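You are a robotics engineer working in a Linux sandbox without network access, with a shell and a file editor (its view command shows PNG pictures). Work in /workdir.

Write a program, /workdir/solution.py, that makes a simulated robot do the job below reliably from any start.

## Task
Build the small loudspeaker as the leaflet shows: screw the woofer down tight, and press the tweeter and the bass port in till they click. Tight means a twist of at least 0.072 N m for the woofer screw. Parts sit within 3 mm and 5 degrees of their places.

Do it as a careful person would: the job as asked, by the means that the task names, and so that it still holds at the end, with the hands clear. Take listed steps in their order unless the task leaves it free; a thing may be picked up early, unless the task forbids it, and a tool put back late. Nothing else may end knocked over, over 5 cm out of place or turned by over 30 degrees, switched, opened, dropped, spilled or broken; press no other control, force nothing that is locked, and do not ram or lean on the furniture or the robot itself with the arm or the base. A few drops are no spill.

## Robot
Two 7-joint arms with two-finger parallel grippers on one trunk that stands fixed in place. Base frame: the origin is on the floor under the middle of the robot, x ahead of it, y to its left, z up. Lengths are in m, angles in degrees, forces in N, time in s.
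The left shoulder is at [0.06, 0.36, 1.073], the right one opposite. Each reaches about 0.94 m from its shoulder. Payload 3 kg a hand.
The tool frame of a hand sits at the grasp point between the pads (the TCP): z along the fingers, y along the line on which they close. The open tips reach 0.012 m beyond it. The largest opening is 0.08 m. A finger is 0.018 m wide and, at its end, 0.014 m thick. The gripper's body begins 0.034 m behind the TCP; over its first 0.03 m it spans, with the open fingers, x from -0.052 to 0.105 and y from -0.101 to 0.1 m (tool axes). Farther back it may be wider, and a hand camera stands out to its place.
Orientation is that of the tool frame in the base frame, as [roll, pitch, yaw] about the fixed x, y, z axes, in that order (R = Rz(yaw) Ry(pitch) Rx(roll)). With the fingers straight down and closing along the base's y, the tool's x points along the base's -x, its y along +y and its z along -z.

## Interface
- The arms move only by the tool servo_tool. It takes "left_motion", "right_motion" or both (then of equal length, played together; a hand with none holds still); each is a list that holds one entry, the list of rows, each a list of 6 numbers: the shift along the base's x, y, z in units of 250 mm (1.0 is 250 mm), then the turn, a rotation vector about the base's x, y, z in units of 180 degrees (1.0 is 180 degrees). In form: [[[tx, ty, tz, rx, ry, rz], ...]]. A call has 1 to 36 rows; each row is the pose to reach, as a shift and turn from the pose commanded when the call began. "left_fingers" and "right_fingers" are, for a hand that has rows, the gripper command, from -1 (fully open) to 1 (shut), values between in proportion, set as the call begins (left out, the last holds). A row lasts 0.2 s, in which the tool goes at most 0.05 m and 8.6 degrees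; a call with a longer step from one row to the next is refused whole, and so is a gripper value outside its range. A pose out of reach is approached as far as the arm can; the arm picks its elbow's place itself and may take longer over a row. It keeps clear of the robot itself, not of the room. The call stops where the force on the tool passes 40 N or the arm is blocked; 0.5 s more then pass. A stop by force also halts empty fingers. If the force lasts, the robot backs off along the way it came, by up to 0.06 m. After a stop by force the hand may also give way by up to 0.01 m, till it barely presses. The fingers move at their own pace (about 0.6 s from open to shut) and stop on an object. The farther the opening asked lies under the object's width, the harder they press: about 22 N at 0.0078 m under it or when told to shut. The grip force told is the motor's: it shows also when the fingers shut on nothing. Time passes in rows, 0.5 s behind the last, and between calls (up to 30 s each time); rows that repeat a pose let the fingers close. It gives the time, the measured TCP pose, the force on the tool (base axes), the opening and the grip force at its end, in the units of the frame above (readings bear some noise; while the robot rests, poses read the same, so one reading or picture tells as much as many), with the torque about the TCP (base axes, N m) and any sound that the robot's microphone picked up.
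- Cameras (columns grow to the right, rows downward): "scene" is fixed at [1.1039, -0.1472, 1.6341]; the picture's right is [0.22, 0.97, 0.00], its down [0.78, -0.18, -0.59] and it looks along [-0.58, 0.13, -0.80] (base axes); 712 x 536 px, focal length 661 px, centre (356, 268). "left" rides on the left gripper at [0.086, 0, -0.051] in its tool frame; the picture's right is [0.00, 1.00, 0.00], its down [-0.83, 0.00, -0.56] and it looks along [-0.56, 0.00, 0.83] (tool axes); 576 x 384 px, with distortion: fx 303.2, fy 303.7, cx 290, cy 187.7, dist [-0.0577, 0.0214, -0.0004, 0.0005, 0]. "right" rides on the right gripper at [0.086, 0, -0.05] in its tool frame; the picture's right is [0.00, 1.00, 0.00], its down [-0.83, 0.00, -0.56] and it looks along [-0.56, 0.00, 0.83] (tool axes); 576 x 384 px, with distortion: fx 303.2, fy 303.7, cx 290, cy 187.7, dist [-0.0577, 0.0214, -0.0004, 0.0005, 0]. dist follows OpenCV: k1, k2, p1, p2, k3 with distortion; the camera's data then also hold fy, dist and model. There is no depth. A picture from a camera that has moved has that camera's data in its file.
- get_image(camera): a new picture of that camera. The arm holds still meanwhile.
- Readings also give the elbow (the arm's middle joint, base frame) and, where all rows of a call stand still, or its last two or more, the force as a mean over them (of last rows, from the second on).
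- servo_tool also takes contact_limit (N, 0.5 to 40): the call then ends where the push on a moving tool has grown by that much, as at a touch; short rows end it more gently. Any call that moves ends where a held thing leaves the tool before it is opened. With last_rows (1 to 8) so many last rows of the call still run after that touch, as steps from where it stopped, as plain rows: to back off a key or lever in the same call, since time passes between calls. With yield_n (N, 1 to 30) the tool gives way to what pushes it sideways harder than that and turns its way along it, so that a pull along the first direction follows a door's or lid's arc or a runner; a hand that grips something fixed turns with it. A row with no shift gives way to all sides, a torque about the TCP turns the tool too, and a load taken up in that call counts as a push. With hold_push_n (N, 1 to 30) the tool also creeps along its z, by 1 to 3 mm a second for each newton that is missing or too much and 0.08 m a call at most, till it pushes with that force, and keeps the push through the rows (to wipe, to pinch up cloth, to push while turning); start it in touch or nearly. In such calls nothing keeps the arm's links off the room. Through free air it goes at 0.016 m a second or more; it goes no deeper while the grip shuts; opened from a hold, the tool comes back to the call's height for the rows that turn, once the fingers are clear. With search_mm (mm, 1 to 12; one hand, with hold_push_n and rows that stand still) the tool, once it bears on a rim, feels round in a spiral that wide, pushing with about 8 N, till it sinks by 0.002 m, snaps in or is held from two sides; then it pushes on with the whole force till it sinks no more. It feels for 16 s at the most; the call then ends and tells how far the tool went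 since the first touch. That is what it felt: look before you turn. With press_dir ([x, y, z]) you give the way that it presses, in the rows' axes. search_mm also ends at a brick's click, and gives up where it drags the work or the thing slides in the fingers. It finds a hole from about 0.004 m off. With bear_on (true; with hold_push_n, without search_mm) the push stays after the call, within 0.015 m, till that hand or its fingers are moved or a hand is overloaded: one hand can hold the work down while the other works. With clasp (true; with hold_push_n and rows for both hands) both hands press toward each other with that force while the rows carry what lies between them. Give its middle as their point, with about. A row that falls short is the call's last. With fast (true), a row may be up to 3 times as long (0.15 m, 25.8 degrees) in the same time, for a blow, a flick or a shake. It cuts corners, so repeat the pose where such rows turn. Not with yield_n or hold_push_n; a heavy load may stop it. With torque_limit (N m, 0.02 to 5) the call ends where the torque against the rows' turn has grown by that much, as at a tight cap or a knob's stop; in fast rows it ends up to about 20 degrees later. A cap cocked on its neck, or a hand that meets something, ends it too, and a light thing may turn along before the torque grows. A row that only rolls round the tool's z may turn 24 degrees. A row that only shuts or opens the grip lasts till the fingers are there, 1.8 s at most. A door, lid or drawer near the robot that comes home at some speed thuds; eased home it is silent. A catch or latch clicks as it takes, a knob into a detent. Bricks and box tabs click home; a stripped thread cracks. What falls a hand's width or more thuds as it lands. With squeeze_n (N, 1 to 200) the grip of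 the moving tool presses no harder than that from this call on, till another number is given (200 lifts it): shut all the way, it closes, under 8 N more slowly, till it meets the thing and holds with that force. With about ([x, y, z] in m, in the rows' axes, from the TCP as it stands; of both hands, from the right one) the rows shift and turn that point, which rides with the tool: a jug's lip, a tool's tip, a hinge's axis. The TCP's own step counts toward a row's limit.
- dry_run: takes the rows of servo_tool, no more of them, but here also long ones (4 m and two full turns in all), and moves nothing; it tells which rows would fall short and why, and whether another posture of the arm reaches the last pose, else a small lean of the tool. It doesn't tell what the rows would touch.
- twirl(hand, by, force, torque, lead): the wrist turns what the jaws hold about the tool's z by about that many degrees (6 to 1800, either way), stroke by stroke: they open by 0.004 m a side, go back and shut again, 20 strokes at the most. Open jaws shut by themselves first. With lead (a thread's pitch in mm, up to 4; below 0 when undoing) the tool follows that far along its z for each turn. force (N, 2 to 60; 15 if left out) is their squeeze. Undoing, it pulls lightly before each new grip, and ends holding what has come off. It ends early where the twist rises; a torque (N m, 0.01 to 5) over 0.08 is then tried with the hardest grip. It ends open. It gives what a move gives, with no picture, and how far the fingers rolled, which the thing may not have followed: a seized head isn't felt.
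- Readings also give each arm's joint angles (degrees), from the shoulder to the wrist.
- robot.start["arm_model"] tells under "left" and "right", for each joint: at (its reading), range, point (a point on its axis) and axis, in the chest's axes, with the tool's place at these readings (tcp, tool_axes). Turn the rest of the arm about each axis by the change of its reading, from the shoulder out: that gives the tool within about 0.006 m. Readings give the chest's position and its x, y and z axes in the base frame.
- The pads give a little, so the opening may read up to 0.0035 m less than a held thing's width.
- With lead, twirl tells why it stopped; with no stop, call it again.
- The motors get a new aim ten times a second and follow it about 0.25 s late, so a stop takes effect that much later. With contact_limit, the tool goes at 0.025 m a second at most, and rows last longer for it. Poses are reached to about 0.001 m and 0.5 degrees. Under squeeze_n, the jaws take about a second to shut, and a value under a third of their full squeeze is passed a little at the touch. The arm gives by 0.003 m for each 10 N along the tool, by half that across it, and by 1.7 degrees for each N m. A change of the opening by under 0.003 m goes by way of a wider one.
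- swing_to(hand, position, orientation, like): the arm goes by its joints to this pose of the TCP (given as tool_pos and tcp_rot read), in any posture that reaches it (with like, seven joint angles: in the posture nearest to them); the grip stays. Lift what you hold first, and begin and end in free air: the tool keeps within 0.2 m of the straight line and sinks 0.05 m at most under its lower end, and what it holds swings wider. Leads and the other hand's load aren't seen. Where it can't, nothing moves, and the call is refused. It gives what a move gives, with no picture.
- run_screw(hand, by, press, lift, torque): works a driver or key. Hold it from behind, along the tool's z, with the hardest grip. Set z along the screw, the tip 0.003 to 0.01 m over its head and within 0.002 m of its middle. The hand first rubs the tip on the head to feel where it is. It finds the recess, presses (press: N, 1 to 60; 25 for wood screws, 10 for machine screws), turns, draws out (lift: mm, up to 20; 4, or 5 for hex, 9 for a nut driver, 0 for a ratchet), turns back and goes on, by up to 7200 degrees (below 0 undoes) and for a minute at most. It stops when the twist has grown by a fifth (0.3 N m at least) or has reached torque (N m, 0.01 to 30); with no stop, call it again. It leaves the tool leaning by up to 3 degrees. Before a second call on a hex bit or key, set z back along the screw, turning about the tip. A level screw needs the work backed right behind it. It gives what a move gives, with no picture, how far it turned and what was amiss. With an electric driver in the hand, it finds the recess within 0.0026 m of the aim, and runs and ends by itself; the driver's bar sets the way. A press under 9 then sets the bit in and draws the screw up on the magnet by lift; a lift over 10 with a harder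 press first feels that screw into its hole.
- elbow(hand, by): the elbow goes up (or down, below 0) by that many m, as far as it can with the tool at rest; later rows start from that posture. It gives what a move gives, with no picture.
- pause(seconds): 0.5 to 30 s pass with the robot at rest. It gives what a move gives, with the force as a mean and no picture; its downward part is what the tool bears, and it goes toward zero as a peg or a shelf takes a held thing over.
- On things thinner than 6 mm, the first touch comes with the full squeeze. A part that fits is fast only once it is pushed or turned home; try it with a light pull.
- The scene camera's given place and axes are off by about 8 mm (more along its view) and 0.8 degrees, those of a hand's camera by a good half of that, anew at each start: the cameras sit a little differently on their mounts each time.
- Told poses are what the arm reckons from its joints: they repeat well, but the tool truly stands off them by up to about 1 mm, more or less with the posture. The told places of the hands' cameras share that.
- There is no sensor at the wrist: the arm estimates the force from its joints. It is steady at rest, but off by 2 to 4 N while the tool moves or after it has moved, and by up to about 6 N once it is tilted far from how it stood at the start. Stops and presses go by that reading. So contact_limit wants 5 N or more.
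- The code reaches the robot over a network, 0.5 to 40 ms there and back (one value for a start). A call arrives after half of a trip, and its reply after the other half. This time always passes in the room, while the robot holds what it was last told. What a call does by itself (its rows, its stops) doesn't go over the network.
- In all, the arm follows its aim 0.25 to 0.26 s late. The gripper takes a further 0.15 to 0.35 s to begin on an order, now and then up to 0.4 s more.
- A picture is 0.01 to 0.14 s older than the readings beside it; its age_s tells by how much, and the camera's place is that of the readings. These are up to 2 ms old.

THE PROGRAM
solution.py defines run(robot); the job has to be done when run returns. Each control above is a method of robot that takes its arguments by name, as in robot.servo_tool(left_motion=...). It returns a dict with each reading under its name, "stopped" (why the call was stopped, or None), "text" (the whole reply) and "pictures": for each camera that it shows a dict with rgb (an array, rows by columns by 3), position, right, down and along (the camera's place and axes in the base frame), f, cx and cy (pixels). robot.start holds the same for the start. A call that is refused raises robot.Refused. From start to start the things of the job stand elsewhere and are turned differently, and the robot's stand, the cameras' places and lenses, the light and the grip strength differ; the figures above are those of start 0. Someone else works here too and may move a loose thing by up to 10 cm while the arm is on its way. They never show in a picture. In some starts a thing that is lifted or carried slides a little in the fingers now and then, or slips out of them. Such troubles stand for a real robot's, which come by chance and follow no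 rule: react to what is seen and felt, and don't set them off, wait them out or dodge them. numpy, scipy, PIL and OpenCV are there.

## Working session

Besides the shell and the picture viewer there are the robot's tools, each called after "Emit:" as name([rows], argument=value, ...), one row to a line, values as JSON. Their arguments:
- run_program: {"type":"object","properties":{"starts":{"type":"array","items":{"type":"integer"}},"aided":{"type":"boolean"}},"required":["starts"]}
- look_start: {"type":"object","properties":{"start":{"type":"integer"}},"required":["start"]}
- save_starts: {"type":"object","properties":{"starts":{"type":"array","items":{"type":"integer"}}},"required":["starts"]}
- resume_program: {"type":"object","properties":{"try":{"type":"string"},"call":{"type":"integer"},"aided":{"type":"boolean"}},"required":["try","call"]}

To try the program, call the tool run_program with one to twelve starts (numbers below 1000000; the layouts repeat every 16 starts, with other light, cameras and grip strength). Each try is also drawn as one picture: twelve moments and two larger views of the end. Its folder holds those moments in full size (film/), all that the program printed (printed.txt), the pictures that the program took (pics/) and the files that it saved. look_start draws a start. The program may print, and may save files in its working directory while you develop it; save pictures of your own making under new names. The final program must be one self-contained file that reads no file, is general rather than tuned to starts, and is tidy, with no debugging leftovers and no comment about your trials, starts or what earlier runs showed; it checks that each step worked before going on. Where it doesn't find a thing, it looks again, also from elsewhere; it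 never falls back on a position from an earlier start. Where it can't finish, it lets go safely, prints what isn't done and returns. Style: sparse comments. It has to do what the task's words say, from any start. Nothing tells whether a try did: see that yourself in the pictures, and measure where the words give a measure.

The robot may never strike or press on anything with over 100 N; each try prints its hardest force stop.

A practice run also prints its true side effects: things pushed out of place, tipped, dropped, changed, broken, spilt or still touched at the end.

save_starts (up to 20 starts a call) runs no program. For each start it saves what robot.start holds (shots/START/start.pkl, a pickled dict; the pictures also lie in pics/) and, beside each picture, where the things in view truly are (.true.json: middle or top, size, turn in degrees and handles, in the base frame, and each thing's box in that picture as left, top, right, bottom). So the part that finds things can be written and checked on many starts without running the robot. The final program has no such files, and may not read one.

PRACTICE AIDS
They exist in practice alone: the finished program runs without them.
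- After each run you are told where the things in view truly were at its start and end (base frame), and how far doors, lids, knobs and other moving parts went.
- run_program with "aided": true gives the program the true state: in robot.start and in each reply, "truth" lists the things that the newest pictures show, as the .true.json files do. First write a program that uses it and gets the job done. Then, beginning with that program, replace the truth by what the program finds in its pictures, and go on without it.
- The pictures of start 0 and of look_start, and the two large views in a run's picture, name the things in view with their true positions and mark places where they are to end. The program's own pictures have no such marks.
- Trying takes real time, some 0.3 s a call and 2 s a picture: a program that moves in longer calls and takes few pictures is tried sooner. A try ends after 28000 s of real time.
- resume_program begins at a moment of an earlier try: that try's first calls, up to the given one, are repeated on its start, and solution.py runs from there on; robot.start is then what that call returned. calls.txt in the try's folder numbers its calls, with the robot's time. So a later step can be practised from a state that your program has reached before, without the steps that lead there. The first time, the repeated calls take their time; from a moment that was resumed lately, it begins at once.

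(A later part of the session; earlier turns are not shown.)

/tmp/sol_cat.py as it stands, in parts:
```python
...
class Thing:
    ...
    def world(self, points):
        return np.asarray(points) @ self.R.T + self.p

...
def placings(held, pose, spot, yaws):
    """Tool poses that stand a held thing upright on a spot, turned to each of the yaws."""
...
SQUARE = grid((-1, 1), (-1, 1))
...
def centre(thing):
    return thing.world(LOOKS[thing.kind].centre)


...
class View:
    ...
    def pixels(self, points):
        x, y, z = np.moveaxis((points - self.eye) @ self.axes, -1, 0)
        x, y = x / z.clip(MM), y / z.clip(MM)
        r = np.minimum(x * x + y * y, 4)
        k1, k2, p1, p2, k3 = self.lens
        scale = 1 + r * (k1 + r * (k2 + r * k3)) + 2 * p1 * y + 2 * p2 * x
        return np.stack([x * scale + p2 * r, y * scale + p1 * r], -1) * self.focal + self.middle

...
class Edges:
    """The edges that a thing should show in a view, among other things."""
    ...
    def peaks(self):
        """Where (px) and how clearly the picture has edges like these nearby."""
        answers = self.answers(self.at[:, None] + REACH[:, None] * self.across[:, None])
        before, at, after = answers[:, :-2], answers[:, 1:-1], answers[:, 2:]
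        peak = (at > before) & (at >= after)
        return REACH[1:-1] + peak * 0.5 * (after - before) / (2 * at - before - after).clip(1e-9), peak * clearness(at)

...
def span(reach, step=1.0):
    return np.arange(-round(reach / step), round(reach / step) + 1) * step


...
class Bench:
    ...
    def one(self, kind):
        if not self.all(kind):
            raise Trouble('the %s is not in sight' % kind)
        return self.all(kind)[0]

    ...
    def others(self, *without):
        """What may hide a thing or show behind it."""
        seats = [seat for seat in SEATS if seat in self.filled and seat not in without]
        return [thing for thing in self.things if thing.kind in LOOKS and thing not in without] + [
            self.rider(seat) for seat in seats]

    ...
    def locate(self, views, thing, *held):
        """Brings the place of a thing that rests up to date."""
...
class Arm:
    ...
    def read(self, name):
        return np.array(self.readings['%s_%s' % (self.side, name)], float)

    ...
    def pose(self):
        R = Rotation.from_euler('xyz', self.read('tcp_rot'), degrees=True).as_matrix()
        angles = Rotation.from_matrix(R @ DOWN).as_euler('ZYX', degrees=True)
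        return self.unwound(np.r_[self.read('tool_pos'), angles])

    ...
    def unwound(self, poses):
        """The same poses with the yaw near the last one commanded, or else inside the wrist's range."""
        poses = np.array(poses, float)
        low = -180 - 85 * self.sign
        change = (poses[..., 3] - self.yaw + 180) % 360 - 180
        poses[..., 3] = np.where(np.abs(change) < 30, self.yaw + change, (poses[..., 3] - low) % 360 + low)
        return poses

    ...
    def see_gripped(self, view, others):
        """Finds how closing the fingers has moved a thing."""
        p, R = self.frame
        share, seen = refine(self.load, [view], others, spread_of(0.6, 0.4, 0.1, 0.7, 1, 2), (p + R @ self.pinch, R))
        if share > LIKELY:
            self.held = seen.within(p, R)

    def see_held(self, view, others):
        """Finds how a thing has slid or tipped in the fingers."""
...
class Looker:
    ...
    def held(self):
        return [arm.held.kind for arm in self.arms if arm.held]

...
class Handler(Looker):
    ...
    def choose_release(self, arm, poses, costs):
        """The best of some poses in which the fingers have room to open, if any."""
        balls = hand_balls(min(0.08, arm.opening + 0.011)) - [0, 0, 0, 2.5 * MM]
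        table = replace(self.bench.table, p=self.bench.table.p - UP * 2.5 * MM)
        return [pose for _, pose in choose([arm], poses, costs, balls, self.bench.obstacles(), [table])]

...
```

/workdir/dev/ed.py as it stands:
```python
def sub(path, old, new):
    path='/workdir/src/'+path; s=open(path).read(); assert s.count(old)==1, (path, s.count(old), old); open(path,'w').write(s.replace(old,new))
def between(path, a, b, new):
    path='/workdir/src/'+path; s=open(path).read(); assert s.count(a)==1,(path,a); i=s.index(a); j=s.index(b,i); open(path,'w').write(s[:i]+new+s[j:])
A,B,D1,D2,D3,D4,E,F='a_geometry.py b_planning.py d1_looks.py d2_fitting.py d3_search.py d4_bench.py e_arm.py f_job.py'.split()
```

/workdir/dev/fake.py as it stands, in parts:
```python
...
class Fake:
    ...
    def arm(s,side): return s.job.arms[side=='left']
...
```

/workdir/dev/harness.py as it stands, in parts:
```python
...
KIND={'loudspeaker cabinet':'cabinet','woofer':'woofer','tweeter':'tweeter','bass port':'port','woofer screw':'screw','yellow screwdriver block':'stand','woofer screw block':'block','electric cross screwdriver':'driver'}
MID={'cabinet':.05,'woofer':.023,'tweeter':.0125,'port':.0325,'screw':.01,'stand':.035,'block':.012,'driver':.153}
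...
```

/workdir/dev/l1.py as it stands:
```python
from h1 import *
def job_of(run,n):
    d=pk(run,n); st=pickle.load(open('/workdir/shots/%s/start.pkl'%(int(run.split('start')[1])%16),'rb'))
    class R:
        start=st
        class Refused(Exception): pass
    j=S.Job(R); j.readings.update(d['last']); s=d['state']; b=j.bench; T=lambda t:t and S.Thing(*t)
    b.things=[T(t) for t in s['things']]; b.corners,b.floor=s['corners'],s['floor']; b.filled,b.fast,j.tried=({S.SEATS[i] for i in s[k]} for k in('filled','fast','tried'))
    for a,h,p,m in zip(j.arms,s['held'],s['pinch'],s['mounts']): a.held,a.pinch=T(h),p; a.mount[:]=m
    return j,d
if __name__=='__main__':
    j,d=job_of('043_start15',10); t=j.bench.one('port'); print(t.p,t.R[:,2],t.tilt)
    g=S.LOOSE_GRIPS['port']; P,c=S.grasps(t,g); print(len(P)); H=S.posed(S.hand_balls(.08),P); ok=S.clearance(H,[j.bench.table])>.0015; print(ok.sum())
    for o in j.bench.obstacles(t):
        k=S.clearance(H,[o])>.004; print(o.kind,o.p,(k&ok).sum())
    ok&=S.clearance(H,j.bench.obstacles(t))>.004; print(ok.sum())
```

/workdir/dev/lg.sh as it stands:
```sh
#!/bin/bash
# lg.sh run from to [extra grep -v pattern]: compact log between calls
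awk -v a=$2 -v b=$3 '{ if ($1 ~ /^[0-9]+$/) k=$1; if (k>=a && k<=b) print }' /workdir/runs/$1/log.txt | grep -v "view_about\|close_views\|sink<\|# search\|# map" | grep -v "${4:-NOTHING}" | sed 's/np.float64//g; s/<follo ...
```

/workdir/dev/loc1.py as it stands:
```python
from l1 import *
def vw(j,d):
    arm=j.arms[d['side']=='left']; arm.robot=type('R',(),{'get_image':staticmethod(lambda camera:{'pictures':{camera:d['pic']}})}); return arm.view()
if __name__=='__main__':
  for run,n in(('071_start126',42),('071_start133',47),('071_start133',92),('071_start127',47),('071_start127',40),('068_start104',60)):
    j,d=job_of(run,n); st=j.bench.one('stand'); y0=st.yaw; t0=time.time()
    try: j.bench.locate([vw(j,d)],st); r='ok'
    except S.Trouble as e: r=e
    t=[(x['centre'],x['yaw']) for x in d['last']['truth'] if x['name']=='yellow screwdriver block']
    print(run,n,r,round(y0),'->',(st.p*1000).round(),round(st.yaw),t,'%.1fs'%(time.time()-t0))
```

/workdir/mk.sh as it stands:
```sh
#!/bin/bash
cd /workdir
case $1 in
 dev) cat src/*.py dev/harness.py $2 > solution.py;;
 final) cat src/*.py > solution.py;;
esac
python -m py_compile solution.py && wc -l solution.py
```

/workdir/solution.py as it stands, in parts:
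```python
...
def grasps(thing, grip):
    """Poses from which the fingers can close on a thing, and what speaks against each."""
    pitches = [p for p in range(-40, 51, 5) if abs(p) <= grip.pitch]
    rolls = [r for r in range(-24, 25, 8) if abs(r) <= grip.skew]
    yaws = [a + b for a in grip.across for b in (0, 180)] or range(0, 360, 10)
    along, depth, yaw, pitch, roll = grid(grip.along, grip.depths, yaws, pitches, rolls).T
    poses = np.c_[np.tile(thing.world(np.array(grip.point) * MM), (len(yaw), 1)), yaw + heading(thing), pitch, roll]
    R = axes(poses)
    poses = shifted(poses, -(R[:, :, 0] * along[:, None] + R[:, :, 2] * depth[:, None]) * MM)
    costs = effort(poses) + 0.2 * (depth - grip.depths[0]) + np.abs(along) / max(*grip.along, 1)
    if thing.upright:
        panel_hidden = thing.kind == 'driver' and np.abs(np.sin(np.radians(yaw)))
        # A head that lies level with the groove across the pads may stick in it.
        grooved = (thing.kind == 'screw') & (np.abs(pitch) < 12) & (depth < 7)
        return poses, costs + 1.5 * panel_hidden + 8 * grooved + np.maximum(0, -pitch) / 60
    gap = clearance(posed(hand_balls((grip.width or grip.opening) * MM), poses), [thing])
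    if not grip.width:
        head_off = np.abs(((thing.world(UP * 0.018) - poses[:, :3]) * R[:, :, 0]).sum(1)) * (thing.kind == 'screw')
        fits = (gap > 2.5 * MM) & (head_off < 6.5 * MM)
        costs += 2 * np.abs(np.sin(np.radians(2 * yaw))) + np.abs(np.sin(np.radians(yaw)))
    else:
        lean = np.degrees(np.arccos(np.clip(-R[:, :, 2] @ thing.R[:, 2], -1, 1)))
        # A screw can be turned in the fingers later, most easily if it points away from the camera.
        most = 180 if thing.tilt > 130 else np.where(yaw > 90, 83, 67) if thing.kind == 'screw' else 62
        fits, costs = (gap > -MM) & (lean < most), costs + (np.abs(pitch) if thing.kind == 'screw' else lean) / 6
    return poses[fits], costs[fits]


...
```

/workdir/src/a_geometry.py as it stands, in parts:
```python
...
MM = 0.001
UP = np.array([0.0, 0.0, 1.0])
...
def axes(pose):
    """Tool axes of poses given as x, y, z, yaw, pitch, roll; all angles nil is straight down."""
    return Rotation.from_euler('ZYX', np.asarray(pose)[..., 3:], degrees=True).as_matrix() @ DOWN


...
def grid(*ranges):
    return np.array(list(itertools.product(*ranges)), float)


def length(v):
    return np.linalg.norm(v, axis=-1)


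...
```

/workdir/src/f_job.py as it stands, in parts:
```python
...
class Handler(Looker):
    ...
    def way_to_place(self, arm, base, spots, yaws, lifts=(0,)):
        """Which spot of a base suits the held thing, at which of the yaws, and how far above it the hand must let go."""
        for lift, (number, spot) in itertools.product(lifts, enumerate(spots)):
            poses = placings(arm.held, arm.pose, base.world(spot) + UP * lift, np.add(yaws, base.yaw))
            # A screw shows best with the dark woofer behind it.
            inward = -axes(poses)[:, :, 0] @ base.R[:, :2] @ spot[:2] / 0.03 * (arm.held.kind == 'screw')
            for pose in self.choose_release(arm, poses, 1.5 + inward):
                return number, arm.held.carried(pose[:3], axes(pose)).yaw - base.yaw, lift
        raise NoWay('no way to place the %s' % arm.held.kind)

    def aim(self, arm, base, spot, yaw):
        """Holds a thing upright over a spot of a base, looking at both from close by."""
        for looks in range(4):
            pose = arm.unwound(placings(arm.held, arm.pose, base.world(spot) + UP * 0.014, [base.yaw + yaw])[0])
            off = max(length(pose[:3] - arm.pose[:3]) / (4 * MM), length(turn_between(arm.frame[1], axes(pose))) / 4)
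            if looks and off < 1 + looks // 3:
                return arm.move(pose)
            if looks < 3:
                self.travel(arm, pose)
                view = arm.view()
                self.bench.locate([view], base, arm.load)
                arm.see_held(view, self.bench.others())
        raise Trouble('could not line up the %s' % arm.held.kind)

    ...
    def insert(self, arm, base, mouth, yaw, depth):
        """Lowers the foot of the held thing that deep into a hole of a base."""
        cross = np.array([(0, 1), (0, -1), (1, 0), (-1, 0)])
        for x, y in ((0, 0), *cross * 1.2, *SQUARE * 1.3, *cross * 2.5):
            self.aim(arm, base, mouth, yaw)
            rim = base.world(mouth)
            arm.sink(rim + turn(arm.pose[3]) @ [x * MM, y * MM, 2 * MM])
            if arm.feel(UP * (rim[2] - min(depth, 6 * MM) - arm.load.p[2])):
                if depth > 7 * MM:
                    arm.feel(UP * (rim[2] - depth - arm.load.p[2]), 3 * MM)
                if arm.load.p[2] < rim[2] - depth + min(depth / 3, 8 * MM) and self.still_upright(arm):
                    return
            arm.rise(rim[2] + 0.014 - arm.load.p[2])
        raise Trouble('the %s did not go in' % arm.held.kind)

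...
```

```bash
cd /workdir/dev && cat > hv2.py <<'EOF'
from loc1 import *
ims=[]
NAME={v:k for k,v in KIND.items()}
for a in sys.argv[1:]:
    run,n=a.split(':'); j,d=job_of(run,int(n)); arm=j.arms[d['side']=='left']; v=vw(j,d)
    b=arm.load; arm.see_held(v,j.bench.others()); f=arm.load
    x=[x for x in d['last']['truth'] if KIND.get(x['name'])==f.kind][0]
    c=v.pixels(S.centre(f)[None])[0]; k=4
    row=[]
    for th in(None,f):
        im=d['pic']['rgb'][...,::-1]; im=cv2.resize(np.uint8(255*(im/255.)**.6),None,fx=k,fy=k,interpolation=cv2.INTER_CUBIC)
        if th:
            e=S.Edges(v,th,j.bench.others()); o,s=e.peaks(); m=(s*np.exp(-.5*o**2)).max(1)
            for u,xx in zip(e.at,m): cv2.circle(im,tuple(int(q) for q in np.round((u+.5)*k-.5)),2,(0,255,0) if xx>.4 else (0,0,255),-1)
        im=cv2.copyMakeBorder(im,400,400,400,400,0)
        cx,cy=(c*k).astype(int)+400; im=im[cy-100*k:cy+100*k,cx-75*k:cx+75*k][::-1,::-1]; row.append(cv2.resize(im,(360,480)))
    ims.append(np.hstack(row)); print(a,d['tag'],'held',arm.held.p*1000,'lean %.1f'%arm.lean,'pitch',arm.pose[4],'err',(f.world([0,0,MID[f.kind]])-x['centre'])*1000,f.tilt,x.get('tilt'))
while len(ims)%2: ims.append(0*ims[0])
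cv2.imwrite('/tmp/o.png',np.vstack([np.hstack(ims[i:i+2]) for i in range(0,len(ims),2)]))
EOF
python hv2.py 071_start120:65 071_start120:67 071_start124:70 068_start115:72; cd ..; W=165 dev/lg.sh 071_start120 322 362 "rise<\|pic \|move<"
```

```text
071_start120:65 aim<insert<fit held [ 8.24  0.12 65.13] lean -7.0 pitch -4.599999999999993 err [-0.14  1.86 -0.71] 2.3549908956403773 0
071_start120:67 aim<insert<fit held [10.72  0.14 65.97] lean -9.4 pitch -8.6 err [-1.29  1.97 -1.43] 0.8603885471241444 3
071_start124:70 aim<insert<fit held [ 8.64  0.69 65.35] lean -7.1 pitch -7.399999999999998 err [-0.45  0.19 -1.13] 0.2883168950680929 4
068_start115:72 aim<insert<fit held [-3.25  0.36 65.7 ] lean 4.5 pitch 5.600000000000008 err [ 0.1   0.89 -0.51] 1.1468983135979727 1
322 r press_home [0.5196,0.0418,0.8505] [-180.0,0.0,-80.7] w0.0221 q[4,36,39,112,-32,43,-37] ['heard: snap']
325 r swing_home<park<reach<approach<grasp<take [0.4804,-0.3799,1.2001] [-179.9,0.1,179.8] w0.0218 q[-1,-25,-1,126,-1,80,-2] 
   # locate 0.66 port err [0.7 0.8 0.5] yaw -7.0 tilt 0.0/0
328 l feel<grasp<take [0.4551,-0.1121,0.8012] [179.8,5.2,-170.2] w0.0499 q[33,36,17,113,-27,33,80] 
329 l feel<grasp<take [0.4543,-0.1119,0.7949] [179.8,5.2,-170.2] w0.0499 q[34,37,17,112,-28,32,80] 
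330 l fingers<grasp<take [0.4543,-0.1119,0.795] [179.8,5.2,-170.2] w0.0347 q[34,37,17,112,-28,32,80] 
331 l fingers<grasp<take [0.4543,-0.1119,0.795] [179.8,5.2,-170.2] w0.0347 q[34,37,17,112,-28,32,80] 
   # gripped 0.65 port err [ 0.8  1.9 -0.5] yaw -6.8 tilt 0.7/0 hand [ 9.8 -5.2  0.2]
   # place (0,(-59.99999999999997),(0.01))
   # locate 0.76 cabinet err [0.1 1.3 0. ] yaw 0.5 tilt 0.0/0
   # held 0.57 port err [-0.1  1.8 -0.5] yaw -7.5 tilt 1.9/0
   # locate 0.79 cabinet err [0.3 1.5 0. ] yaw 0.4 tilt 0.0/0
   # held 0.57 port err [-0.9  2.  -1.5] yaw -7.0 tilt 2.0/1
342 l feel [0.5416,-0.0892,0.8947] [179.6,8.2,139.1] w0.0347 q[16,32,29,108,-25,38,19] ['touch']
343 l feel [0.5417,-0.0893,0.8947] [179.6,8.2,139.1] w0.0347 q[16,32,29,108,-25,38,19] ['touch']
   # locate 0.78 cabinet err [0.  1.3 0. ] yaw 0.5 tilt 0.0/0
   # held 0.18 port err [-1.3  2.  -1.4] yaw -7.4 tilt 0.9/3
351 l feel [0.5412,-0.088,0.8944] [179.4,9.3,139.1] w0.0347 q[16,31,29,110,-26,36,19] ['touch']
352 l feel [0.5413,-0.088,0.8944] [179.4,9.3,139.1] w0.0347 q[16,31,28,110,-26,36,19] ['touch']
   # locate 0.81 cabinet err [0.3 1.3 0. ] yaw 0.4 tilt 0.0/0
   # held 0.22 port err [-0.7  2.3 -1.7] yaw -6.9 tilt 0.2/4
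360 l feel [0.539,-0.0893,0.8946] [179.4,9.3,139.1] w0.0347 q[16,31,28,110,-26,36,19] ['touch']
361 l feel [0.539,-0.0892,0.8946] [179.4,9.3,139.1] w0.0347 q[16,31,28,110,-26,36,19] ['touch']
```

View /tmp/o.png

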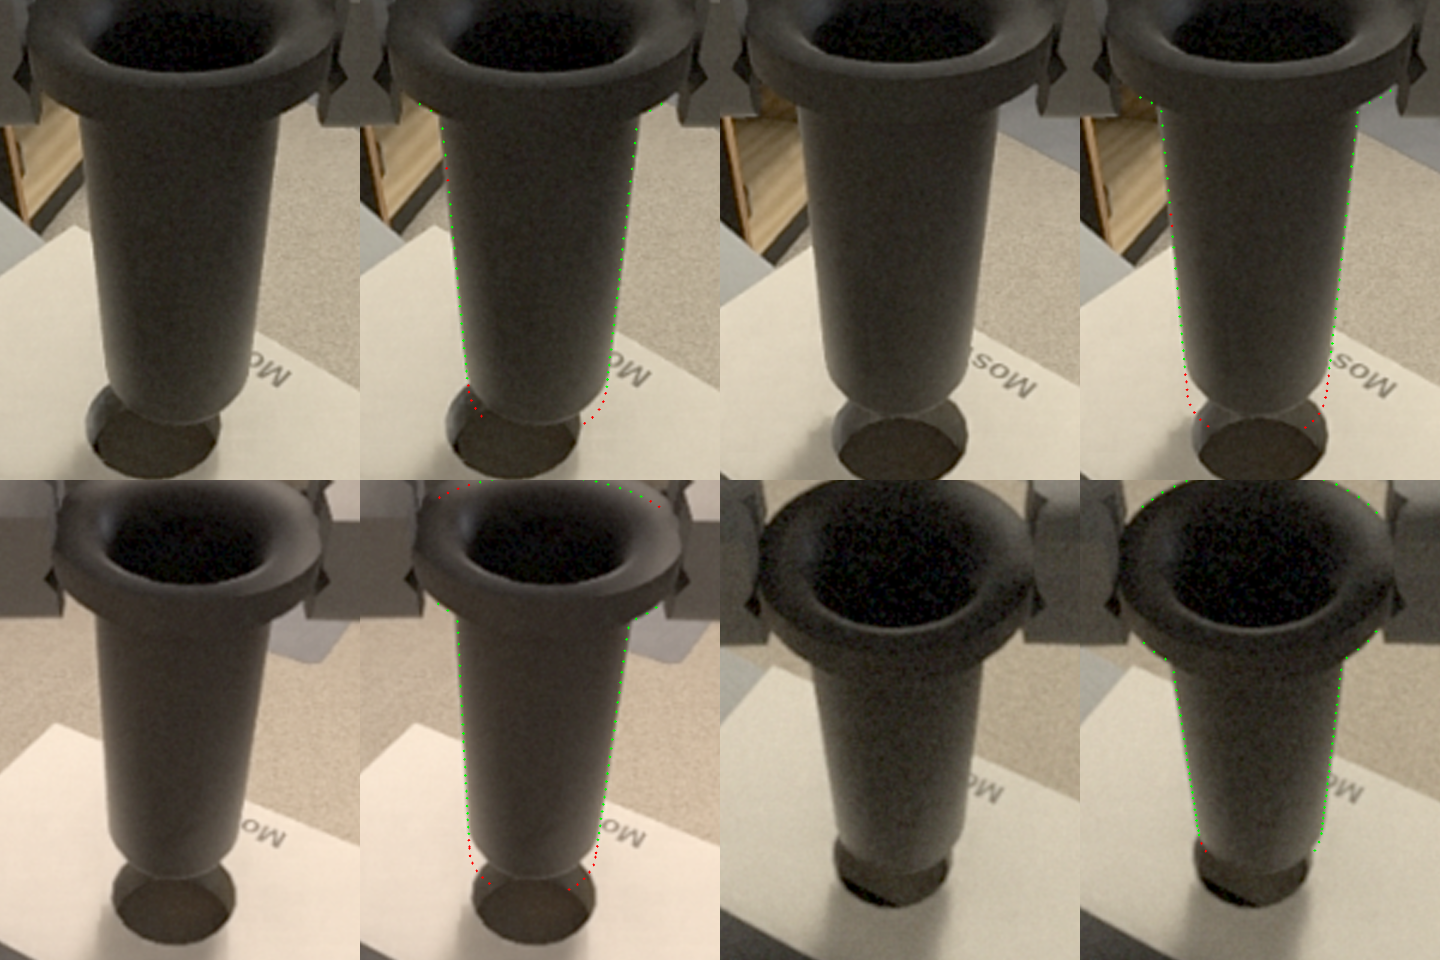

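```bash
cd /workdir/dev && cat > hv3.py <<'EOF'
from loc1 import *
ims=[]
for a in sys.argv[1:]:
    run,n=a.split(':'); j,d=job_of(run,int(n)); arm=j.arms[d['side']=='left']; v=vw(j,d)
    if arm.held: arm.see_gripped(v,j.bench.others()); f=arm.load
    else: f=j.bench.one('port'); j.bench.locate([v],f)
    x=[x for x in d['last']['truth'] if KIND.get(x['name'])==f.kind][0]
    c=v.pixels(f.world([0,0,.008])[None])[0]; k=8
    row=[]
    for th in(None,f):
        im=d['pic']['rgb'][...,::-1]; im=cv2.resize(np.uint8(255*(im/255.)**.5),None,fx=k,fy=k,interpolation=cv2.INTER_CUBIC)
        if th:
            e=S.Edges(v,th,j.bench.others(*([] if arm.held else [th]))); o,s=e.peaks(); m=(s*np.exp(-.5*o**2)).max(1)
            for u,xx in zip(e.at,m): cv2.circle(im,tuple(int(q) for q in np.round((u+.5)*k-.5)),2,(0,255,0) if xx>.4 else (0,0,255),-1)
        im=cv2.copyMakeBorder(im,400,400,400,400,0)
        cx,cy=(c*k).astype(int)+400; im=im[cy-40*k:cy+40*k,cx-40*k:cx+40*k][::-1,::-1]; row.append(cv2.resize(im,(360,360)))
    ims.append(np.hstack(row)); print(a,d['tag'],'pitch',arm.pose[4],'err',(f.world([0,0,MID[f.kind]])-x['centre'])*1000,f.tilt,x.get('tilt'))
while len(ims)%2: ims.append(0*ims[0])
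cv2.imwrite('/tmp/o.png',np.vstack([np.hstack(ims[i:i+2]) for i in range(0,len(ims),2)]))
EOF
python hv3.py 071_start120:63 071_start120:64 071_start124:67 071_start124:68 068_start115:70 068_start115:71
```

```text
071_start120:63 grasp<take<fetch<fit pitch -5.099999999999988 err [0.65 0.81 0.5 ] 0.0 0
071_start120:64 take<fetch<fit pitch -5.199999999999995 err [ 0.78  1.92 -0.5 ] 0.6956455298128156 0
071_start124:67 grasp<take<fetch<fit pitch -4.399999999999993 err [ 0.81 -0.29  0.5 ] 8.537736462515939e-07 0
071_start124:68 take<fetch<fit pitch -4.599999999999993 err [ 0.73 -0.96 -0.54] 0.5129530038923013 0
068_start115:70 grasp<take<fetch<fit pitch 4.999999999999995 err [0.9  0.73 0.5 ] 0.0 0
068_start115:71 take<fetch<fit pitch 4.999999999999995 err [ 0.84  0.43 -0.47] 0.6019528018276833 0
```

View /tmp/o.png

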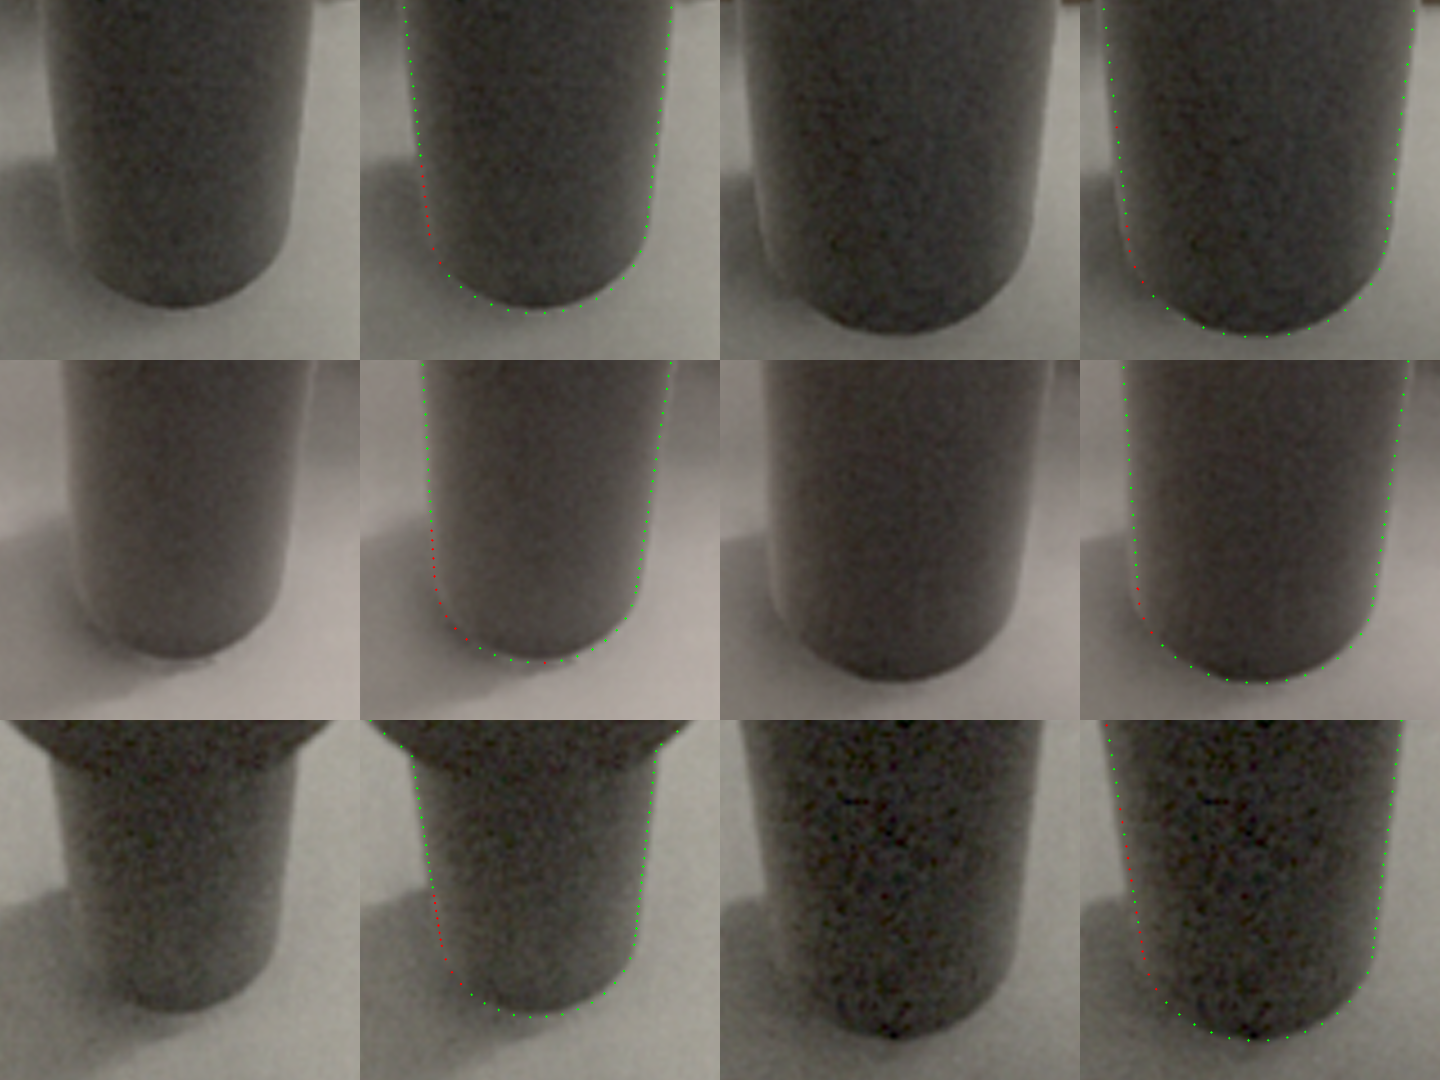

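```bash
cd /workdir && python dev/st1.py 06? 07? -a | grep " screw " | python -c "
import sys,re,numpy as np
R=[]
for l in sys.stdin:
    p=float(l.split()[6]); r=np.array(re.findall(r'\[(.*?)\]',l)[0].split(),float); R.append([p,*r,int(l.split()[4])])
R=np.array(R)
for a,b in((-60,-22),(-22,-12),(-12,-2),(-2,12),(12,22),(22,60)):
    k=(R[:,0]>=a)&(R[:,0]<b); print(a,b,k.sum(),'mean',R[k,1:3].mean(0).round(2),'sd',R[k,1:3].std(0).round(2),'multi',(R[k,3]>1).sum())
"; grep -h "# gauge" runs/06?_*/log.txt runs/07?_*/log.txt | awk '{print $3}' | python -c "
import sys,numpy as np
x=np.array(sys.stdin.read().split(),float); print(len(x),np.percentile(x,[5,25,50,75,95]))"
```

```text
-60 -22 5 mean [-0.34  0.66] sd [1.15 0.57] multi 1
-22 -12 17 mean [ 0.35 -0.11] sd [0.79 0.54] multi 4
-12 -2 18 mean [ 0.39 -0.14] sd [0.99 0.49] multi 6
-2 12 22 mean [ 0.37 -0.25] sd [0.54 0.65] multi 1
12 22 20 mean [ 0.24 -0.02] sd [0.59 0.38] multi 3
22 60 36 mean [ 0.21 -0.13] sd [0.54 0.47] multi 1
119 [-1.81 -0.7  -0.3   0.5   1.8 ]
```

```bash
cd /workdir && cp -r src /tmp/src_bak_0830 && cd dev && cat > e_tmp.py <<'EOF'
from ed import *
sub(F,"""        cross = np.array([(0, 1), (0, -1), (1, 0), (-1, 0)])
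        for x, y in ((0, 0), *cross * 1.2, *SQUARE * 1.3, *cross * 2.5):
""","""        # A picture tells least about the distance along the line of sight.
        offsets = grid(span(3.9, 1.3)[::-1], span(1.3, 1.3))
        for x, y in sorted(offsets, key=lambda offset: length(offset * [1, 2.1]))[:17]:
""")
sub(F,"""        for looks in range(4):
            pose = arm.unwound(placings(arm.held, arm.pose, base.world(spot) + UP * 0.014, [base.yaw + yaw])[0])
""","""        # From lower down, the port's black foot would not show against its hole.
        gap = 0.04 if arm.held.kind == 'port' else 0.014
        for looks in range(4):
            pose = arm.unwound(placings(arm.held, arm.pose, base.world(spot) + UP * gap, [base.yaw + yaw])[0])
""")
sub(F,"""            # A screw shows best with the dark woofer behind it.
            inward = -axes(poses)[:, :, 0] @ base.R[:, :2] @ spot[:2] / 0.03 * (arm.held.kind == 'screw')
            for pose in self.choose_release(arm, poses, 1.5 + inward):
""","""            # A screw shows best with the dark woofer behind it, the port worst.
            inward = axes(poses)[:, :, 0] @ base.R[:, :2] @ spot[:2] * {'screw': -33, 'port': 6}.get(arm.held.kind, 0)
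            for pose in self.choose_release(arm, poses, 1.5 + inward):
""")
sub(B,"np.maximum(0, -pitch) / 60","np.maximum(0, -pitch) / 25")
sub(B,"""        fits, costs = (gap > -MM) & (lean < most), costs + (np.abs(pitch) if thing.kind == 'screw' else lean) / 6
""","""        fits = (gap > -MM) & (lean < most)
        costs += np.abs(pitch) / 6 if thing.kind == 'screw' else lean / 6 + 3 * (yaw < 90)
""")
EOF
python e_tmp.py; cd ..; cat dev/fake.py | head -70; cat src/a_geometry.py | sed -n 1,244p
```

```text
# kinematic stand-in for the robot: checks planning only
import sys,traceback; sys.path.insert(0,'/workdir/dev')
from tw import *
S=load_src(); Rot=S.Rotation
class V:
    def __init__(s,m): s.mount=m
S.Arm.view=lambda s,masked=False:V(s.mount)
S.Arm.see_gripped=S.Arm.see_held=S.Bench.locate=S.Bench.align=S.fit_mount=lambda *a:None
S.Bench.find_cabinet=lambda s,v:[t for t in W if t.kind=='cabinet'][0]
def map_large(s,v,h):
    if len(s.things)<2:
        s.things=[t for t in W if t.kind!='table']; s.corners=np.array([[.338,-.159+SH.get(N%16,0)],[1.06,.45]])
        s.floor=S.cv2.convexHull(np.float32(np.vstack([t.outline()[:,:2] for t in s.others()])))[:,0]
S.Bench.map_large=map_large; S.Bench.map_parts=lambda *a:None
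S.Bench.check_seat=lambda s,seat,v:s.filled.add(seat)
S.Bench.in_seat=lambda s,seat,v:(0,s.rider(seat))
S.Job.run_down=lambda *a:True
S.Arm.gauge=lambda *a:True
def search_near(s,d,v):
    if d.kind=='screw' and not d.upright: d=S.spun(S.resting('screw',S.RESTS['screw'][1],S.TABLE,S.centre(d)[:2]),S.heading(d))
    return [(1,d)]
S.Bench.search_near=search_near
def world2(n):
    W=world(S,n)
    for t in W:
        if t.kind=='wall': t.p[1]=max(t.p[1],0.51)
        if t.kind=='hand driver': t.p=t.p-t.R[:,0]*0.054+S.UP*.0155; t.R=t.R@S.turn(0,90)
    return W
class Fake:
    class Refused(Exception): pass
    def __init__(s,n):
        s.start=pickle.load(open(f'/workdir/shots/{n}/start.pkl','rb')); s.n=0; s.worst={}; s.q6=99
    def arm(s,side): return s.job.arms[side=='left']
    def swing_to(s,hand,**k):
        arm=s.arm(hand); (np.linalg.norm(arm.pose[:3]-arm.home[:3])>.03) and print('[swing %s]'%sys._getframe(4).f_code.co_name,end=' '); return {hand+'_joint angles':np.array(k['like']),hand+'_tool_pos':k['position'],hand+'_tcp_rot':k['orientation']}
    def servo_tool(s,**kw):
        s.n+=1; side='left' if 'left_motion' in kw else 'right'; arm=s.arm(side)
        p0=arm.pose; q=arm.joints; last=p0; out={'stopped':None,'text':'snap' if sys._getframe(2).f_code.co_name=='press_home' else ''}
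        for row in np.array(kw[side+'_motion'][0]):
            R=Rot.from_rotvec(row[3:]*np.pi).as_matrix()@S.axes(p0); pose=arm.unwound(np.r_[p0[:3]+row[:3]*.25,Rot.from_matrix(R@S.DOWN).as_euler('ZYX',degrees=True)])
            assert np.linalg.norm(pose[:3]-last[:3])<=0.05 and np.degrees(Rot.from_matrix(R@S.axes(last).T).magnitude())<=8.6
            if 'contact_limit' in kw and pose[2]<.8:
                B=S.posed(arm.balls(),pose)[0]
                if (B[:,2]-B[:,3]).min()<S.TABLE-.0008: out['stopped']='touch'; break
            if np.abs(pose-last).max()>1e-6:
                qq,ok=arm.chain.solve(pose[None],q,last); q=qq[0]
                if not ok[0]: s.worst[sys._getframe(3).f_code.co_name]=(side,pose.round(2).tolist())
            last=pose
        out[side+'_tool_pos']=last[:3]; out[side+'_tcp_rot']=Rot.from_matrix(S.axes(last)).as_euler('xyz',degrees=True); out[side+'_joint angles']=np.degrees(q)
        if side+'_fingers' in kw:
            w=(1-kw[side+'_fingers'])*0.04
            if w==0:
                f=sys._getframe(3); w=f.f_locals['grip'].width/1000; arm.opening>w+.001 and print(side[0]+':'+f.f_locals['thing'].kind[:4],last[3:].round().astype(int).tolist(),end=' ')
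            out[side+'_grip_width']=w; out[side+'_grasp_force']=20
        return out
def attempt(self,action,*a):
    try: action(*a); return True
    except S.Trouble as e: print('TROUBLE',e,[f.name for f in traceback.extract_tb(e.__traceback__)][2:]); self.failures+=2; return False
S.Job.attempt=attempt
import os
if os.environ.get('SKEW'): S.GRIPS['screw'].skew=int(os.environ['SKEW'])
if __name__=='__main__':
  for N in map(int,sys.argv[1:]) if len(sys.argv)>1 else range(16):
    W=world2(N); r=Fake(N); r.job=S.Job(r); t0=time.time()
    print('==',N,end=' ')
    r.job.build()
    print('   calls',r.n,'time',round(time.time()-t0),r.worst,flush=True)
"""Builds the small loudspeaker: woofer, its four screws, tweeter and bass port."""
import itertools
from contextlib import suppress
from dataclasses import dataclass, field, replace

import cv2
import numpy as np
from scipy.spatial.transform import Rotation

MM = 0.001
UP = np.array([0.0, 0.0, 1.0])
DOWN = np.diag([-1.0, 1.0, -1.0])
TABLE = 0.73


class Trouble(Exception):
    """A step that did not work."""


class NoWay(Trouble):
    """A move for which there is no room or reach."""


# ---------------------------------------------------------------- shapes

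def turn(yaw=0.0, pitch=0.0, roll=0.0):
    return Rotation.from_euler('ZYX', [yaw, pitch, roll], degrees=True).as_matrix()


def axes(pose):
    """Tool axes of poses given as x, y, z, yaw, pitch, roll; all angles nil is straight down."""
    return Rotation.from_euler('ZYX', np.asarray(pose)[..., 3:], degrees=True).as_matrix() @ DOWN


def turn_between(a, b):
    """The rotation vector, in degrees, that takes the axes a to the axes b."""
    return Rotation.from_matrix(b @ a.T).as_rotvec(degrees=True)


def shifted(pose, by):
    return pose + np.concatenate([by, np.zeros(np.shape(by))], -1)


def grid(*ranges):
    return np.array(list(itertools.product(*ranges)), float)


def length(v):
    return np.linalg.norm(v, axis=-1)


@dataclass
class Solid:
    """An upright box or cylinder in a thing's frame."""
    middle: np.ndarray
    half: np.ndarray
    round: bool

    def distance(self, points):
        x, y, z = np.abs(points - self.middle).T
        q = [np.hypot(x, y) - self.half[0]] if self.round else [x - self.half[0], y - self.half[1]]
        q = np.array(q + [z - self.half[2]])
        return np.sqrt((np.maximum(q, 0) ** 2).sum(0)) + np.minimum(q.max(0), 0)

    def rim(self):
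        a, b = (np.linspace(-h, h, int(h / 0.004) + 2) for h in self.half[:2])
        if self.round:
            angles = np.linspace(0, 2 * np.pi, 3 * len(a) + 2, endpoint=False)
            ring = self.half[0] * np.c_[np.cos(angles), np.sin(angles)]
        else:
            ring = np.vstack([grid(a, b[[0, -1]]), grid(a[[0, -1]], b)])
        return self.middle + np.c_[ring, np.zeros(len(ring))]

    def surface(self):
        heights = np.linspace(-1, 1, int(self.half[2] / 0.004) + 2) * self.half[2]
        return np.vstack([self.rim() + UP * z for z in heights])


def box(x, y, low, high, at=(0, 0)):
    return Solid(np.array([*at, (low + high) / 2]) * MM, np.array([x, y, high - low]) * MM / 2, False)


def cylinder(across, low, high):
    return replace(box(across, across, low, high), round=True)


CORNERS = grid(*[(-1, 1)] * 3)
SOLIDS = {
    'cabinet': [box(110, 200, 0, 100)],
    'woofer': [cylinder(44, 0, 16), cylinder(50, 16, 34), box(74, 74, 34, 37), cylinder(58, 37, 46)],
    'tweeter': [cylinder(29.6, 0, 15), cylinder(42, 15, 25.5)],
    'port': [cylinder(25.2, 0, 60), cylinder(36, 60, 65)],
    'screw': [cylinder(4.8, 0, 16), cylinder(8.5, 16, 20)],
    'driver': [cylinder(6, 0, 90), cylinder(28, 90, 115), box(8, 62, 98, 107), box(42, 42, 115, 220)],
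    'stand': [box(105, 70, 0, 70)],
    'block': [box(144, 36, 0, 24)],
    'hand driver': [cylinder(33, 0, 103), cylinder(8, 103, 204)],
    'rack': [box(118, 210, 0, 28), box(118, 206, 28, 140)],
    'leaflet': [box(428, 314, -200, 3, (0, 157))],
    'finger': [box(22, 17, -10, 13, (0, 7.5)), box(24, 28, -45, -6, (0, 18))],
    'table': [box(1400, 2000, -60, 0)],
    'wall': [box(4000, 1000, -1000, 1000, (0, 500))],
}


@dataclass(eq=False)
class Thing:
    kind: str
    p: np.ndarray
    R: np.ndarray = field(default_factory=turn)

    def world(self, points):
        return np.asarray(points) @ self.R.T + self.p

    def distance(self, points):
        local = (points - self.p) @ self.R
        return np.min([solid.distance(local) for solid in SOLIDS[self.kind]], 0)

    def surface(self):
        return self.world(np.vstack([solid.surface() for solid in SOLIDS[self.kind]]))

    def outline(self):
        """Points round its footprint, a little above the table, as balls."""
        points = self.world(np.vstack([solid.rim() for solid in SOLIDS[self.kind]]))
        return as_balls(points * [1, 1, 0] + UP * (TABLE + 0.012))

    def bounds(self):
        corners = self.world(np.vstack([s.middle + CORNERS * s.half for s in SOLIDS[self.kind]]))
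        return corners.min(0), corners.max(0)

    def within(self, p, R):
        """The same thing, told in the frame p, R."""
        return Thing(self.kind, (self.p - p) @ R, R.T @ self.R)

    def carried(self, p, R):
        return Thing(self.kind, R @ self.p + p, R @ self.R)

    @property
    def yaw(self):
        return np.degrees(np.arctan2(self.R[1, 0], self.R[0, 0]))

    @property
    def tilt(self):
        return np.degrees(np.arccos(np.clip(self.R[2, 2], -1, 1)))

    @property
    def upright(self):
        return self.tilt < 15


def clearance(balls, things, far=0.02):
    """Least gap between sets of balls (..., n, 4) and the things."""
    flat = balls.reshape(-1, 4)
    x, y, z, r = np.ascontiguousarray(flat.T)
    reach = r + far
    gap = np.full(len(flat), far)
    for thing in things:
        low, high = thing.bounds()
        near = np.flatnonzero((z - reach < high[2]) & (x + reach > low[0]) & (x - reach < high[0])
                              & (y + reach > low[1]) & (y - reach < high[1]))
        if len(near):
            gap[near] = np.minimum(gap[near], thing.distance(flat[near, :3]) - r[near])
    return gap.reshape(balls.shape[:-1]).min(-1)


def as_balls(points, radius=0.0):
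    return np.concatenate([points, np.broadcast_to(radius, points.shape[:-1])[..., None]], -1)


def posed(balls, poses):
    """Balls of the tool frame at each of the poses."""
    poses = np.atleast_2d(poses)
    return as_balls(balls[:, :3] @ axes(poses).transpose(0, 2, 1) + poses[:, None, :3], balls[:, 3])


def hand_balls(opening):
    w = opening / 2 / MM
    rods = [((6, w + 3, 9), (6, w + 3, -3), 3), ((6, w + 11, 9), (6, w + 11, -3), 3),
            ((5, w + 12, -8), (5, w + 20, -24), 6), ((5, w + 20, -24), (5, w + 20, -32), 6),
            ((12, 4, -43), (12, 94, -43), 8), ((12, 92, -50), (15, 92, -106), 11)]
    rods = [(np.multiply(a, s), np.multiply(b, s), r) for a, b, r in rods
            for s in itertools.product((-1, 1), (-1, 1), (1,))]
    rods += [((0, -78, -62), (0, 78, -62), 25), ((0, -76, -92), (0, 76, -92), 28),
             ((0, 0, -140), (0, 0, -220), 52), ((0, -70, -132), (0, 70, -132), 25),
             ((30, 0, -84), (80, 0, -70), 12)]
    for y in (-9, 9):
        rods += [((-44, y, -54), (-44, y, -80), 8), ((-44, y, -54), (-26, y, -54), 8),
                 ((80, y, -64), (94, y, -54), 7), ((94, y, -54), (105, y, -70), 7)]
    balls = []
    for a, b, r in rods:
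        count = int(length(np.subtract(a, b)) / max(r * 0.8, 4)) + 2
        balls.append(as_balls(np.linspace(a, b, count), r))
    return np.vstack(balls) * MM


# ---------------------------------------------------------------- kinematics

# Balls round the forearm: how far to the side of the wrist and back from it, and their radius (mm).
FOREARM = ((-10, 0, 58), (50, 0, 55), (85, 0, 50), (90, 70, 45), (70, 140, 45), (20, 210, 65), (0, 280, 65))


class Chain:
    def __init__(self, model, chest):
        self.rest = np.radians(model['at'])
        self.limits = np.radians(model['range']) + np.radians([4, -4])
        self.points = np.array(model['point']) + chest
        self.axes = np.array(model['axis']) / length(model['axis'])[:, None]
        self.tcp = np.array(model['tcp']) + chest
        self.R = np.array(model['tool_axes']).T

    def forward(self, q):
        R, t = np.tile(np.eye(3), (len(q), 1, 1)), np.zeros((len(q), 3))
        points, hinges = [], []
        for j, (point, axis) in enumerate(zip(self.points, self.axes)):
            points.append(R @ point + t)
            hinges.append(R @ axis)
            R = R @ Rotation.from_rotvec(np.outer(q[:, j] - self.rest[j], axis)).as_matrix()
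            t = points[-1] - R @ point
        return R @ self.tcp + t, R @ self.R, np.stack(points, 1), np.stack(hinges, 1)

    def solve(self, poses, q, pose):
        """Joints that the arm takes on its way from q at pose to each of the poses, and which it reaches.

        It must not stretch out, nor straighten its wrist on the way, which would then flip."""
        q, bent = np.broadcast_to(q, (len(poses), 7)), True
        for share in np.minimum(np.arange(1, 25) / 14, 1):
            aim = pose + (poses - pose) * share
            p, R, points, hinges = self.forward(q)
            error = np.c_[aim[:, :3] - p, 0.3 * Rotation.from_matrix(axes(aim) @ R.transpose(0, 2, 1)).as_rotvec()]
            J = np.concatenate([np.cross(hinges, p[:, None] - points), 0.3 * hinges], 2)
            step = (J @ np.linalg.solve(J.transpose(0, 2, 1) @ J + 3e-4 * np.eye(6), error[..., None]))[..., 0]
            step *= np.minimum(1, 0.5 / np.abs(step).max(1).clip(1e-9))[:, None]
            q = np.clip(q + step, *self.limits.T)
            bent &= q[:, 5] > np.radians(9)
        return q, bent & (q[:, 3] > np.radians(38)) & (length(error) < 0.7 * MM)

    def balls(self, q):
        tcp, R, points, hinges = self.forward(q)
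        wrist, side = points[:, 5], -np.sign(self.points[0, 1]) * hinges[:, 5]
        back = hinges[:, 4] * np.sign((hinges[:, 4] * (points[:, 3] - wrist)).sum(1))[:, None]
        bridge = (wrist + tcp - R[:, :, 2] * 0.207) / 2
        centres = [wrist + (a * side + b * back) * MM for a, b, _ in FOREARM]
        centres += [bridge + R[:, :, 2] * 0.006, bridge - R[:, :, 2] * 0.015, points[:, 3], points[:, 2]]
        return as_balls(np.stack(centres, 1), np.array([r for *_, r in FOREARM] + [54, 54, 85, 85]) * MM)
```

```bash
cd /workdir/dev && (python fake.py 0 1 2 3 4 5 6 7 > /tmp/fk1.txt 2>&1 & python fake.py 8 9 10 11 12 13 14 15 > /tmp/fk2.txt 2>&1; wait); cat /tmp/fk1.txt /tmp/fk2.txt | cut -c1-330
```

```text
== 0 l:woof [-6, 0, 0] r:scre [76, 0, 0] r:scre [-76, 35, 0] r:scre [180, 45, 0] l:cabi [0, 0, 0] r:scre [161, -15, 0] l:cabi [0, 0, 0] l:driv [26, 0, 0] r:twee [78, 0, 0] l:port [-2, 5, 0] The loudspeaker is built.
   calls 201 time 15 {}
== 1 r:woof [-5, 0, 0] r:scre [83, 15, 0] r:scre [93, 0, 0] r:scre [2, -25, 0] l:cabi [0, 0, 0] r:scre [14, -10, 0] l:driv [-9, 0, 0] l:twee [-56, 5, 0] r:port [3, 5, 0] The loudspeaker is built.
   calls 191 time 15 {}
== 2 r:woof [-35, 0, 0] r:scre [-9, -15, 0] r:scre [125, 35, 0] r:scre [-81, 40, 0] l:driv [-7, 0, 0] l:scre [-14, 35, 0] r:driv [-7, 0, 0] l:driv [-7, 0, 0] l:twee [-37, 15, 0] r:port [166, 30, 0] The loudspeaker is built.
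   calls 200 time 15 {}
== 3 l:woof [-71, 0, 0] l:scre [3, 0, 0] r:scre [190, -10, 0] l:scre [-135, 15, 0] r:scre [-2, 15, 0] l:driv [-17, 0, 0] l:twee [-9, 10, 0] r:port [3, 5, 0] The loudspeaker is built.
   calls 184 time 12 {}
== 4 l:woof [-4, 0, 0] r:scre [67, 10, 0] r:scre [-3, -15, 0] l:scre [79, 35, 0] r:scre [-87, 40, 0] l:driv [23, 0, 0] r:twee [125, 10, 0] l:port [-32, 10, 0] The loudspeaker is built.
   calls 182 time 13 {}
== 5 r:woof [136, 0, 0] l:scre [88, 25, 0] l:driv [-16, 0, 0] l:scre [-133, 25, 0] l:port [25, 10, 0] l:scre [-188, 35, 0] l:cabi [1, 0, 0] l:scre [88, 15, 0] l:cabi [1, 0, 0] l:driv [-16, 0, 0] l:driv [-16, 0, 0] r:twee [-12, -5, 0] l:port [-30, 10, 0] The loudspeaker is built.
   calls 231 time 20 {}
== 6 r:woof [-28, 0, 0] l:scre [-4, -5, 0] l:scre [-101, 15, 0] r:scre [-57, 15, 0] r:scre [-49, 35, 0] l:driv [0, 0, 0] l:twee [-99, 15, 0] r:port [4, 0, 0] The loudspeaker is built.
   calls 182 time 13 {}
== 7 r:woof [-19, 0, 0] l:scre [19, -20, 0] r:scre [-71, 30, 0] r:scre [-87, 40, 0] l:cabi [0, 0, 0] l:scre [23, 10, 0] l:cabi [0, 0, 0] l:driv [6, 0, 0] r:twee [10, 0, 0] l:port [-11, 5, 0] The loudspeaker is built.
   calls 198 time 14 {}
== 8 r:woof [-24, 0, 0] r:scre [5, 15, 0] r:scre [-92, 15, 0] r:scre [153, 30, 0] l:cabi [-3, 0, 0] r:scre [189, 0, 0] l:cabi [9, 0, 0] l:driv [8, 0, 0] l:twee [-17, 10, 0] r:port [157, 25, 0] The loudspeaker is built.
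   calls 200 time 16 {}
== 9 r:woof [-42, 0, 0] r:scre [104, 35, 0] r:scre [175, 40, 0] l:driv [13, 0, 0] l:scre [-3, -25, 0] l:cabi [3, 0, 0] r:scre [87, 15, 0] l:cabi [3, 0, 0] l:driv [13, 0, 0] l:driv [13, 0, 0] l:twee [-58, 5, 0] r:port [3, 10, 0] The loudspeaker is built.
   calls 219 time 19 {}
== 10 r:woof [-35, 0, 0] l:scre [3, -5, 0] r:scre [85, -10, 0] r:port [50, 0, 0] r:scre [160, 35, 0] l:cabi [4, 0, 0] r:scre [184, -15, 0] l:driv [8, 0, 0] l:twee [-73, 5, 0] l:port [-50, 10, 0] The loudspeaker is built.
   calls 199 time 18 {}
== 11 l:woof [-30, 0, 0] r:scre [-83, 15, 0] r:scre [-79, 15, 0] r:scre [-64, 30, 0] l:driv [28, 0, 0] r:scre [221, 25, 0] l:driv [28, 0, 0] l:driv [28, 0, 0] l:twee [0, 15, 0] r:port [23, 5, 0] The loudspeaker is built.
   calls 203 time 18 {}
== 12 l:woof [-6, 0, 0] l:scre [0, -5, 0] r:scre [-16, -10, 0] r:scre [172, 30, 0] l:port [-42, 0, 0] l:scre [84, 40, 0] l:driv [-13, 0, 0] r:twee [-7, 0, 0] r:port [-20, -5, 0] The loudspeaker is built.
   calls 192 time 15 {}
== 13 r:woof [-40, 0, 0] l:scre [3, -5, 0] l:scre [-125, 15, 0] r:scre [95, 15, 0] l:driv [-21, 0, 0] l:scre [-126, 25, 0] l:driv [-21, 0, 0] l:driv [-21, 0, 0] l:twee [-98, 10, 0] r:port [4, 0, 0] The loudspeaker is built.
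   calls 199 time 14 {}
== 14 l:woof [3, 0, 0] l:scre [-52, 15, 0] r:scre [-83, 20, 0] l:scre [-162, 35, 0] l:driv [-4, 0, 0] l:scre [16, -15, 0] l:driv [-4, 0, 0] l:driv [-4, 0, 0] l:twee [-5, 10, 0] l:port [-73, 0, 0] The loudspeaker is built.
   calls 202 time 15 {}
== 15 r:woof [-27, 0, 0] r:scre [81, 0, 0] r:scre [107, 25, 0] r:scre [126, 30, 0] l:driv [-6, 0, 0] l:scre [19, -20, 0] l:driv [-6, 0, 0] l:driv [-6, 0, 0] l:twee [-49, 10, 0] r:port [12, 5, 0] The loudspeaker is built.
   calls 199 time 14 {}
```

```bash
cd /workdir && echo "STOP_AFTER=6" > /tmp/stop6.py && ./mk.sh dev /tmp/stop6.py
```

```text
2260 solution.py
```

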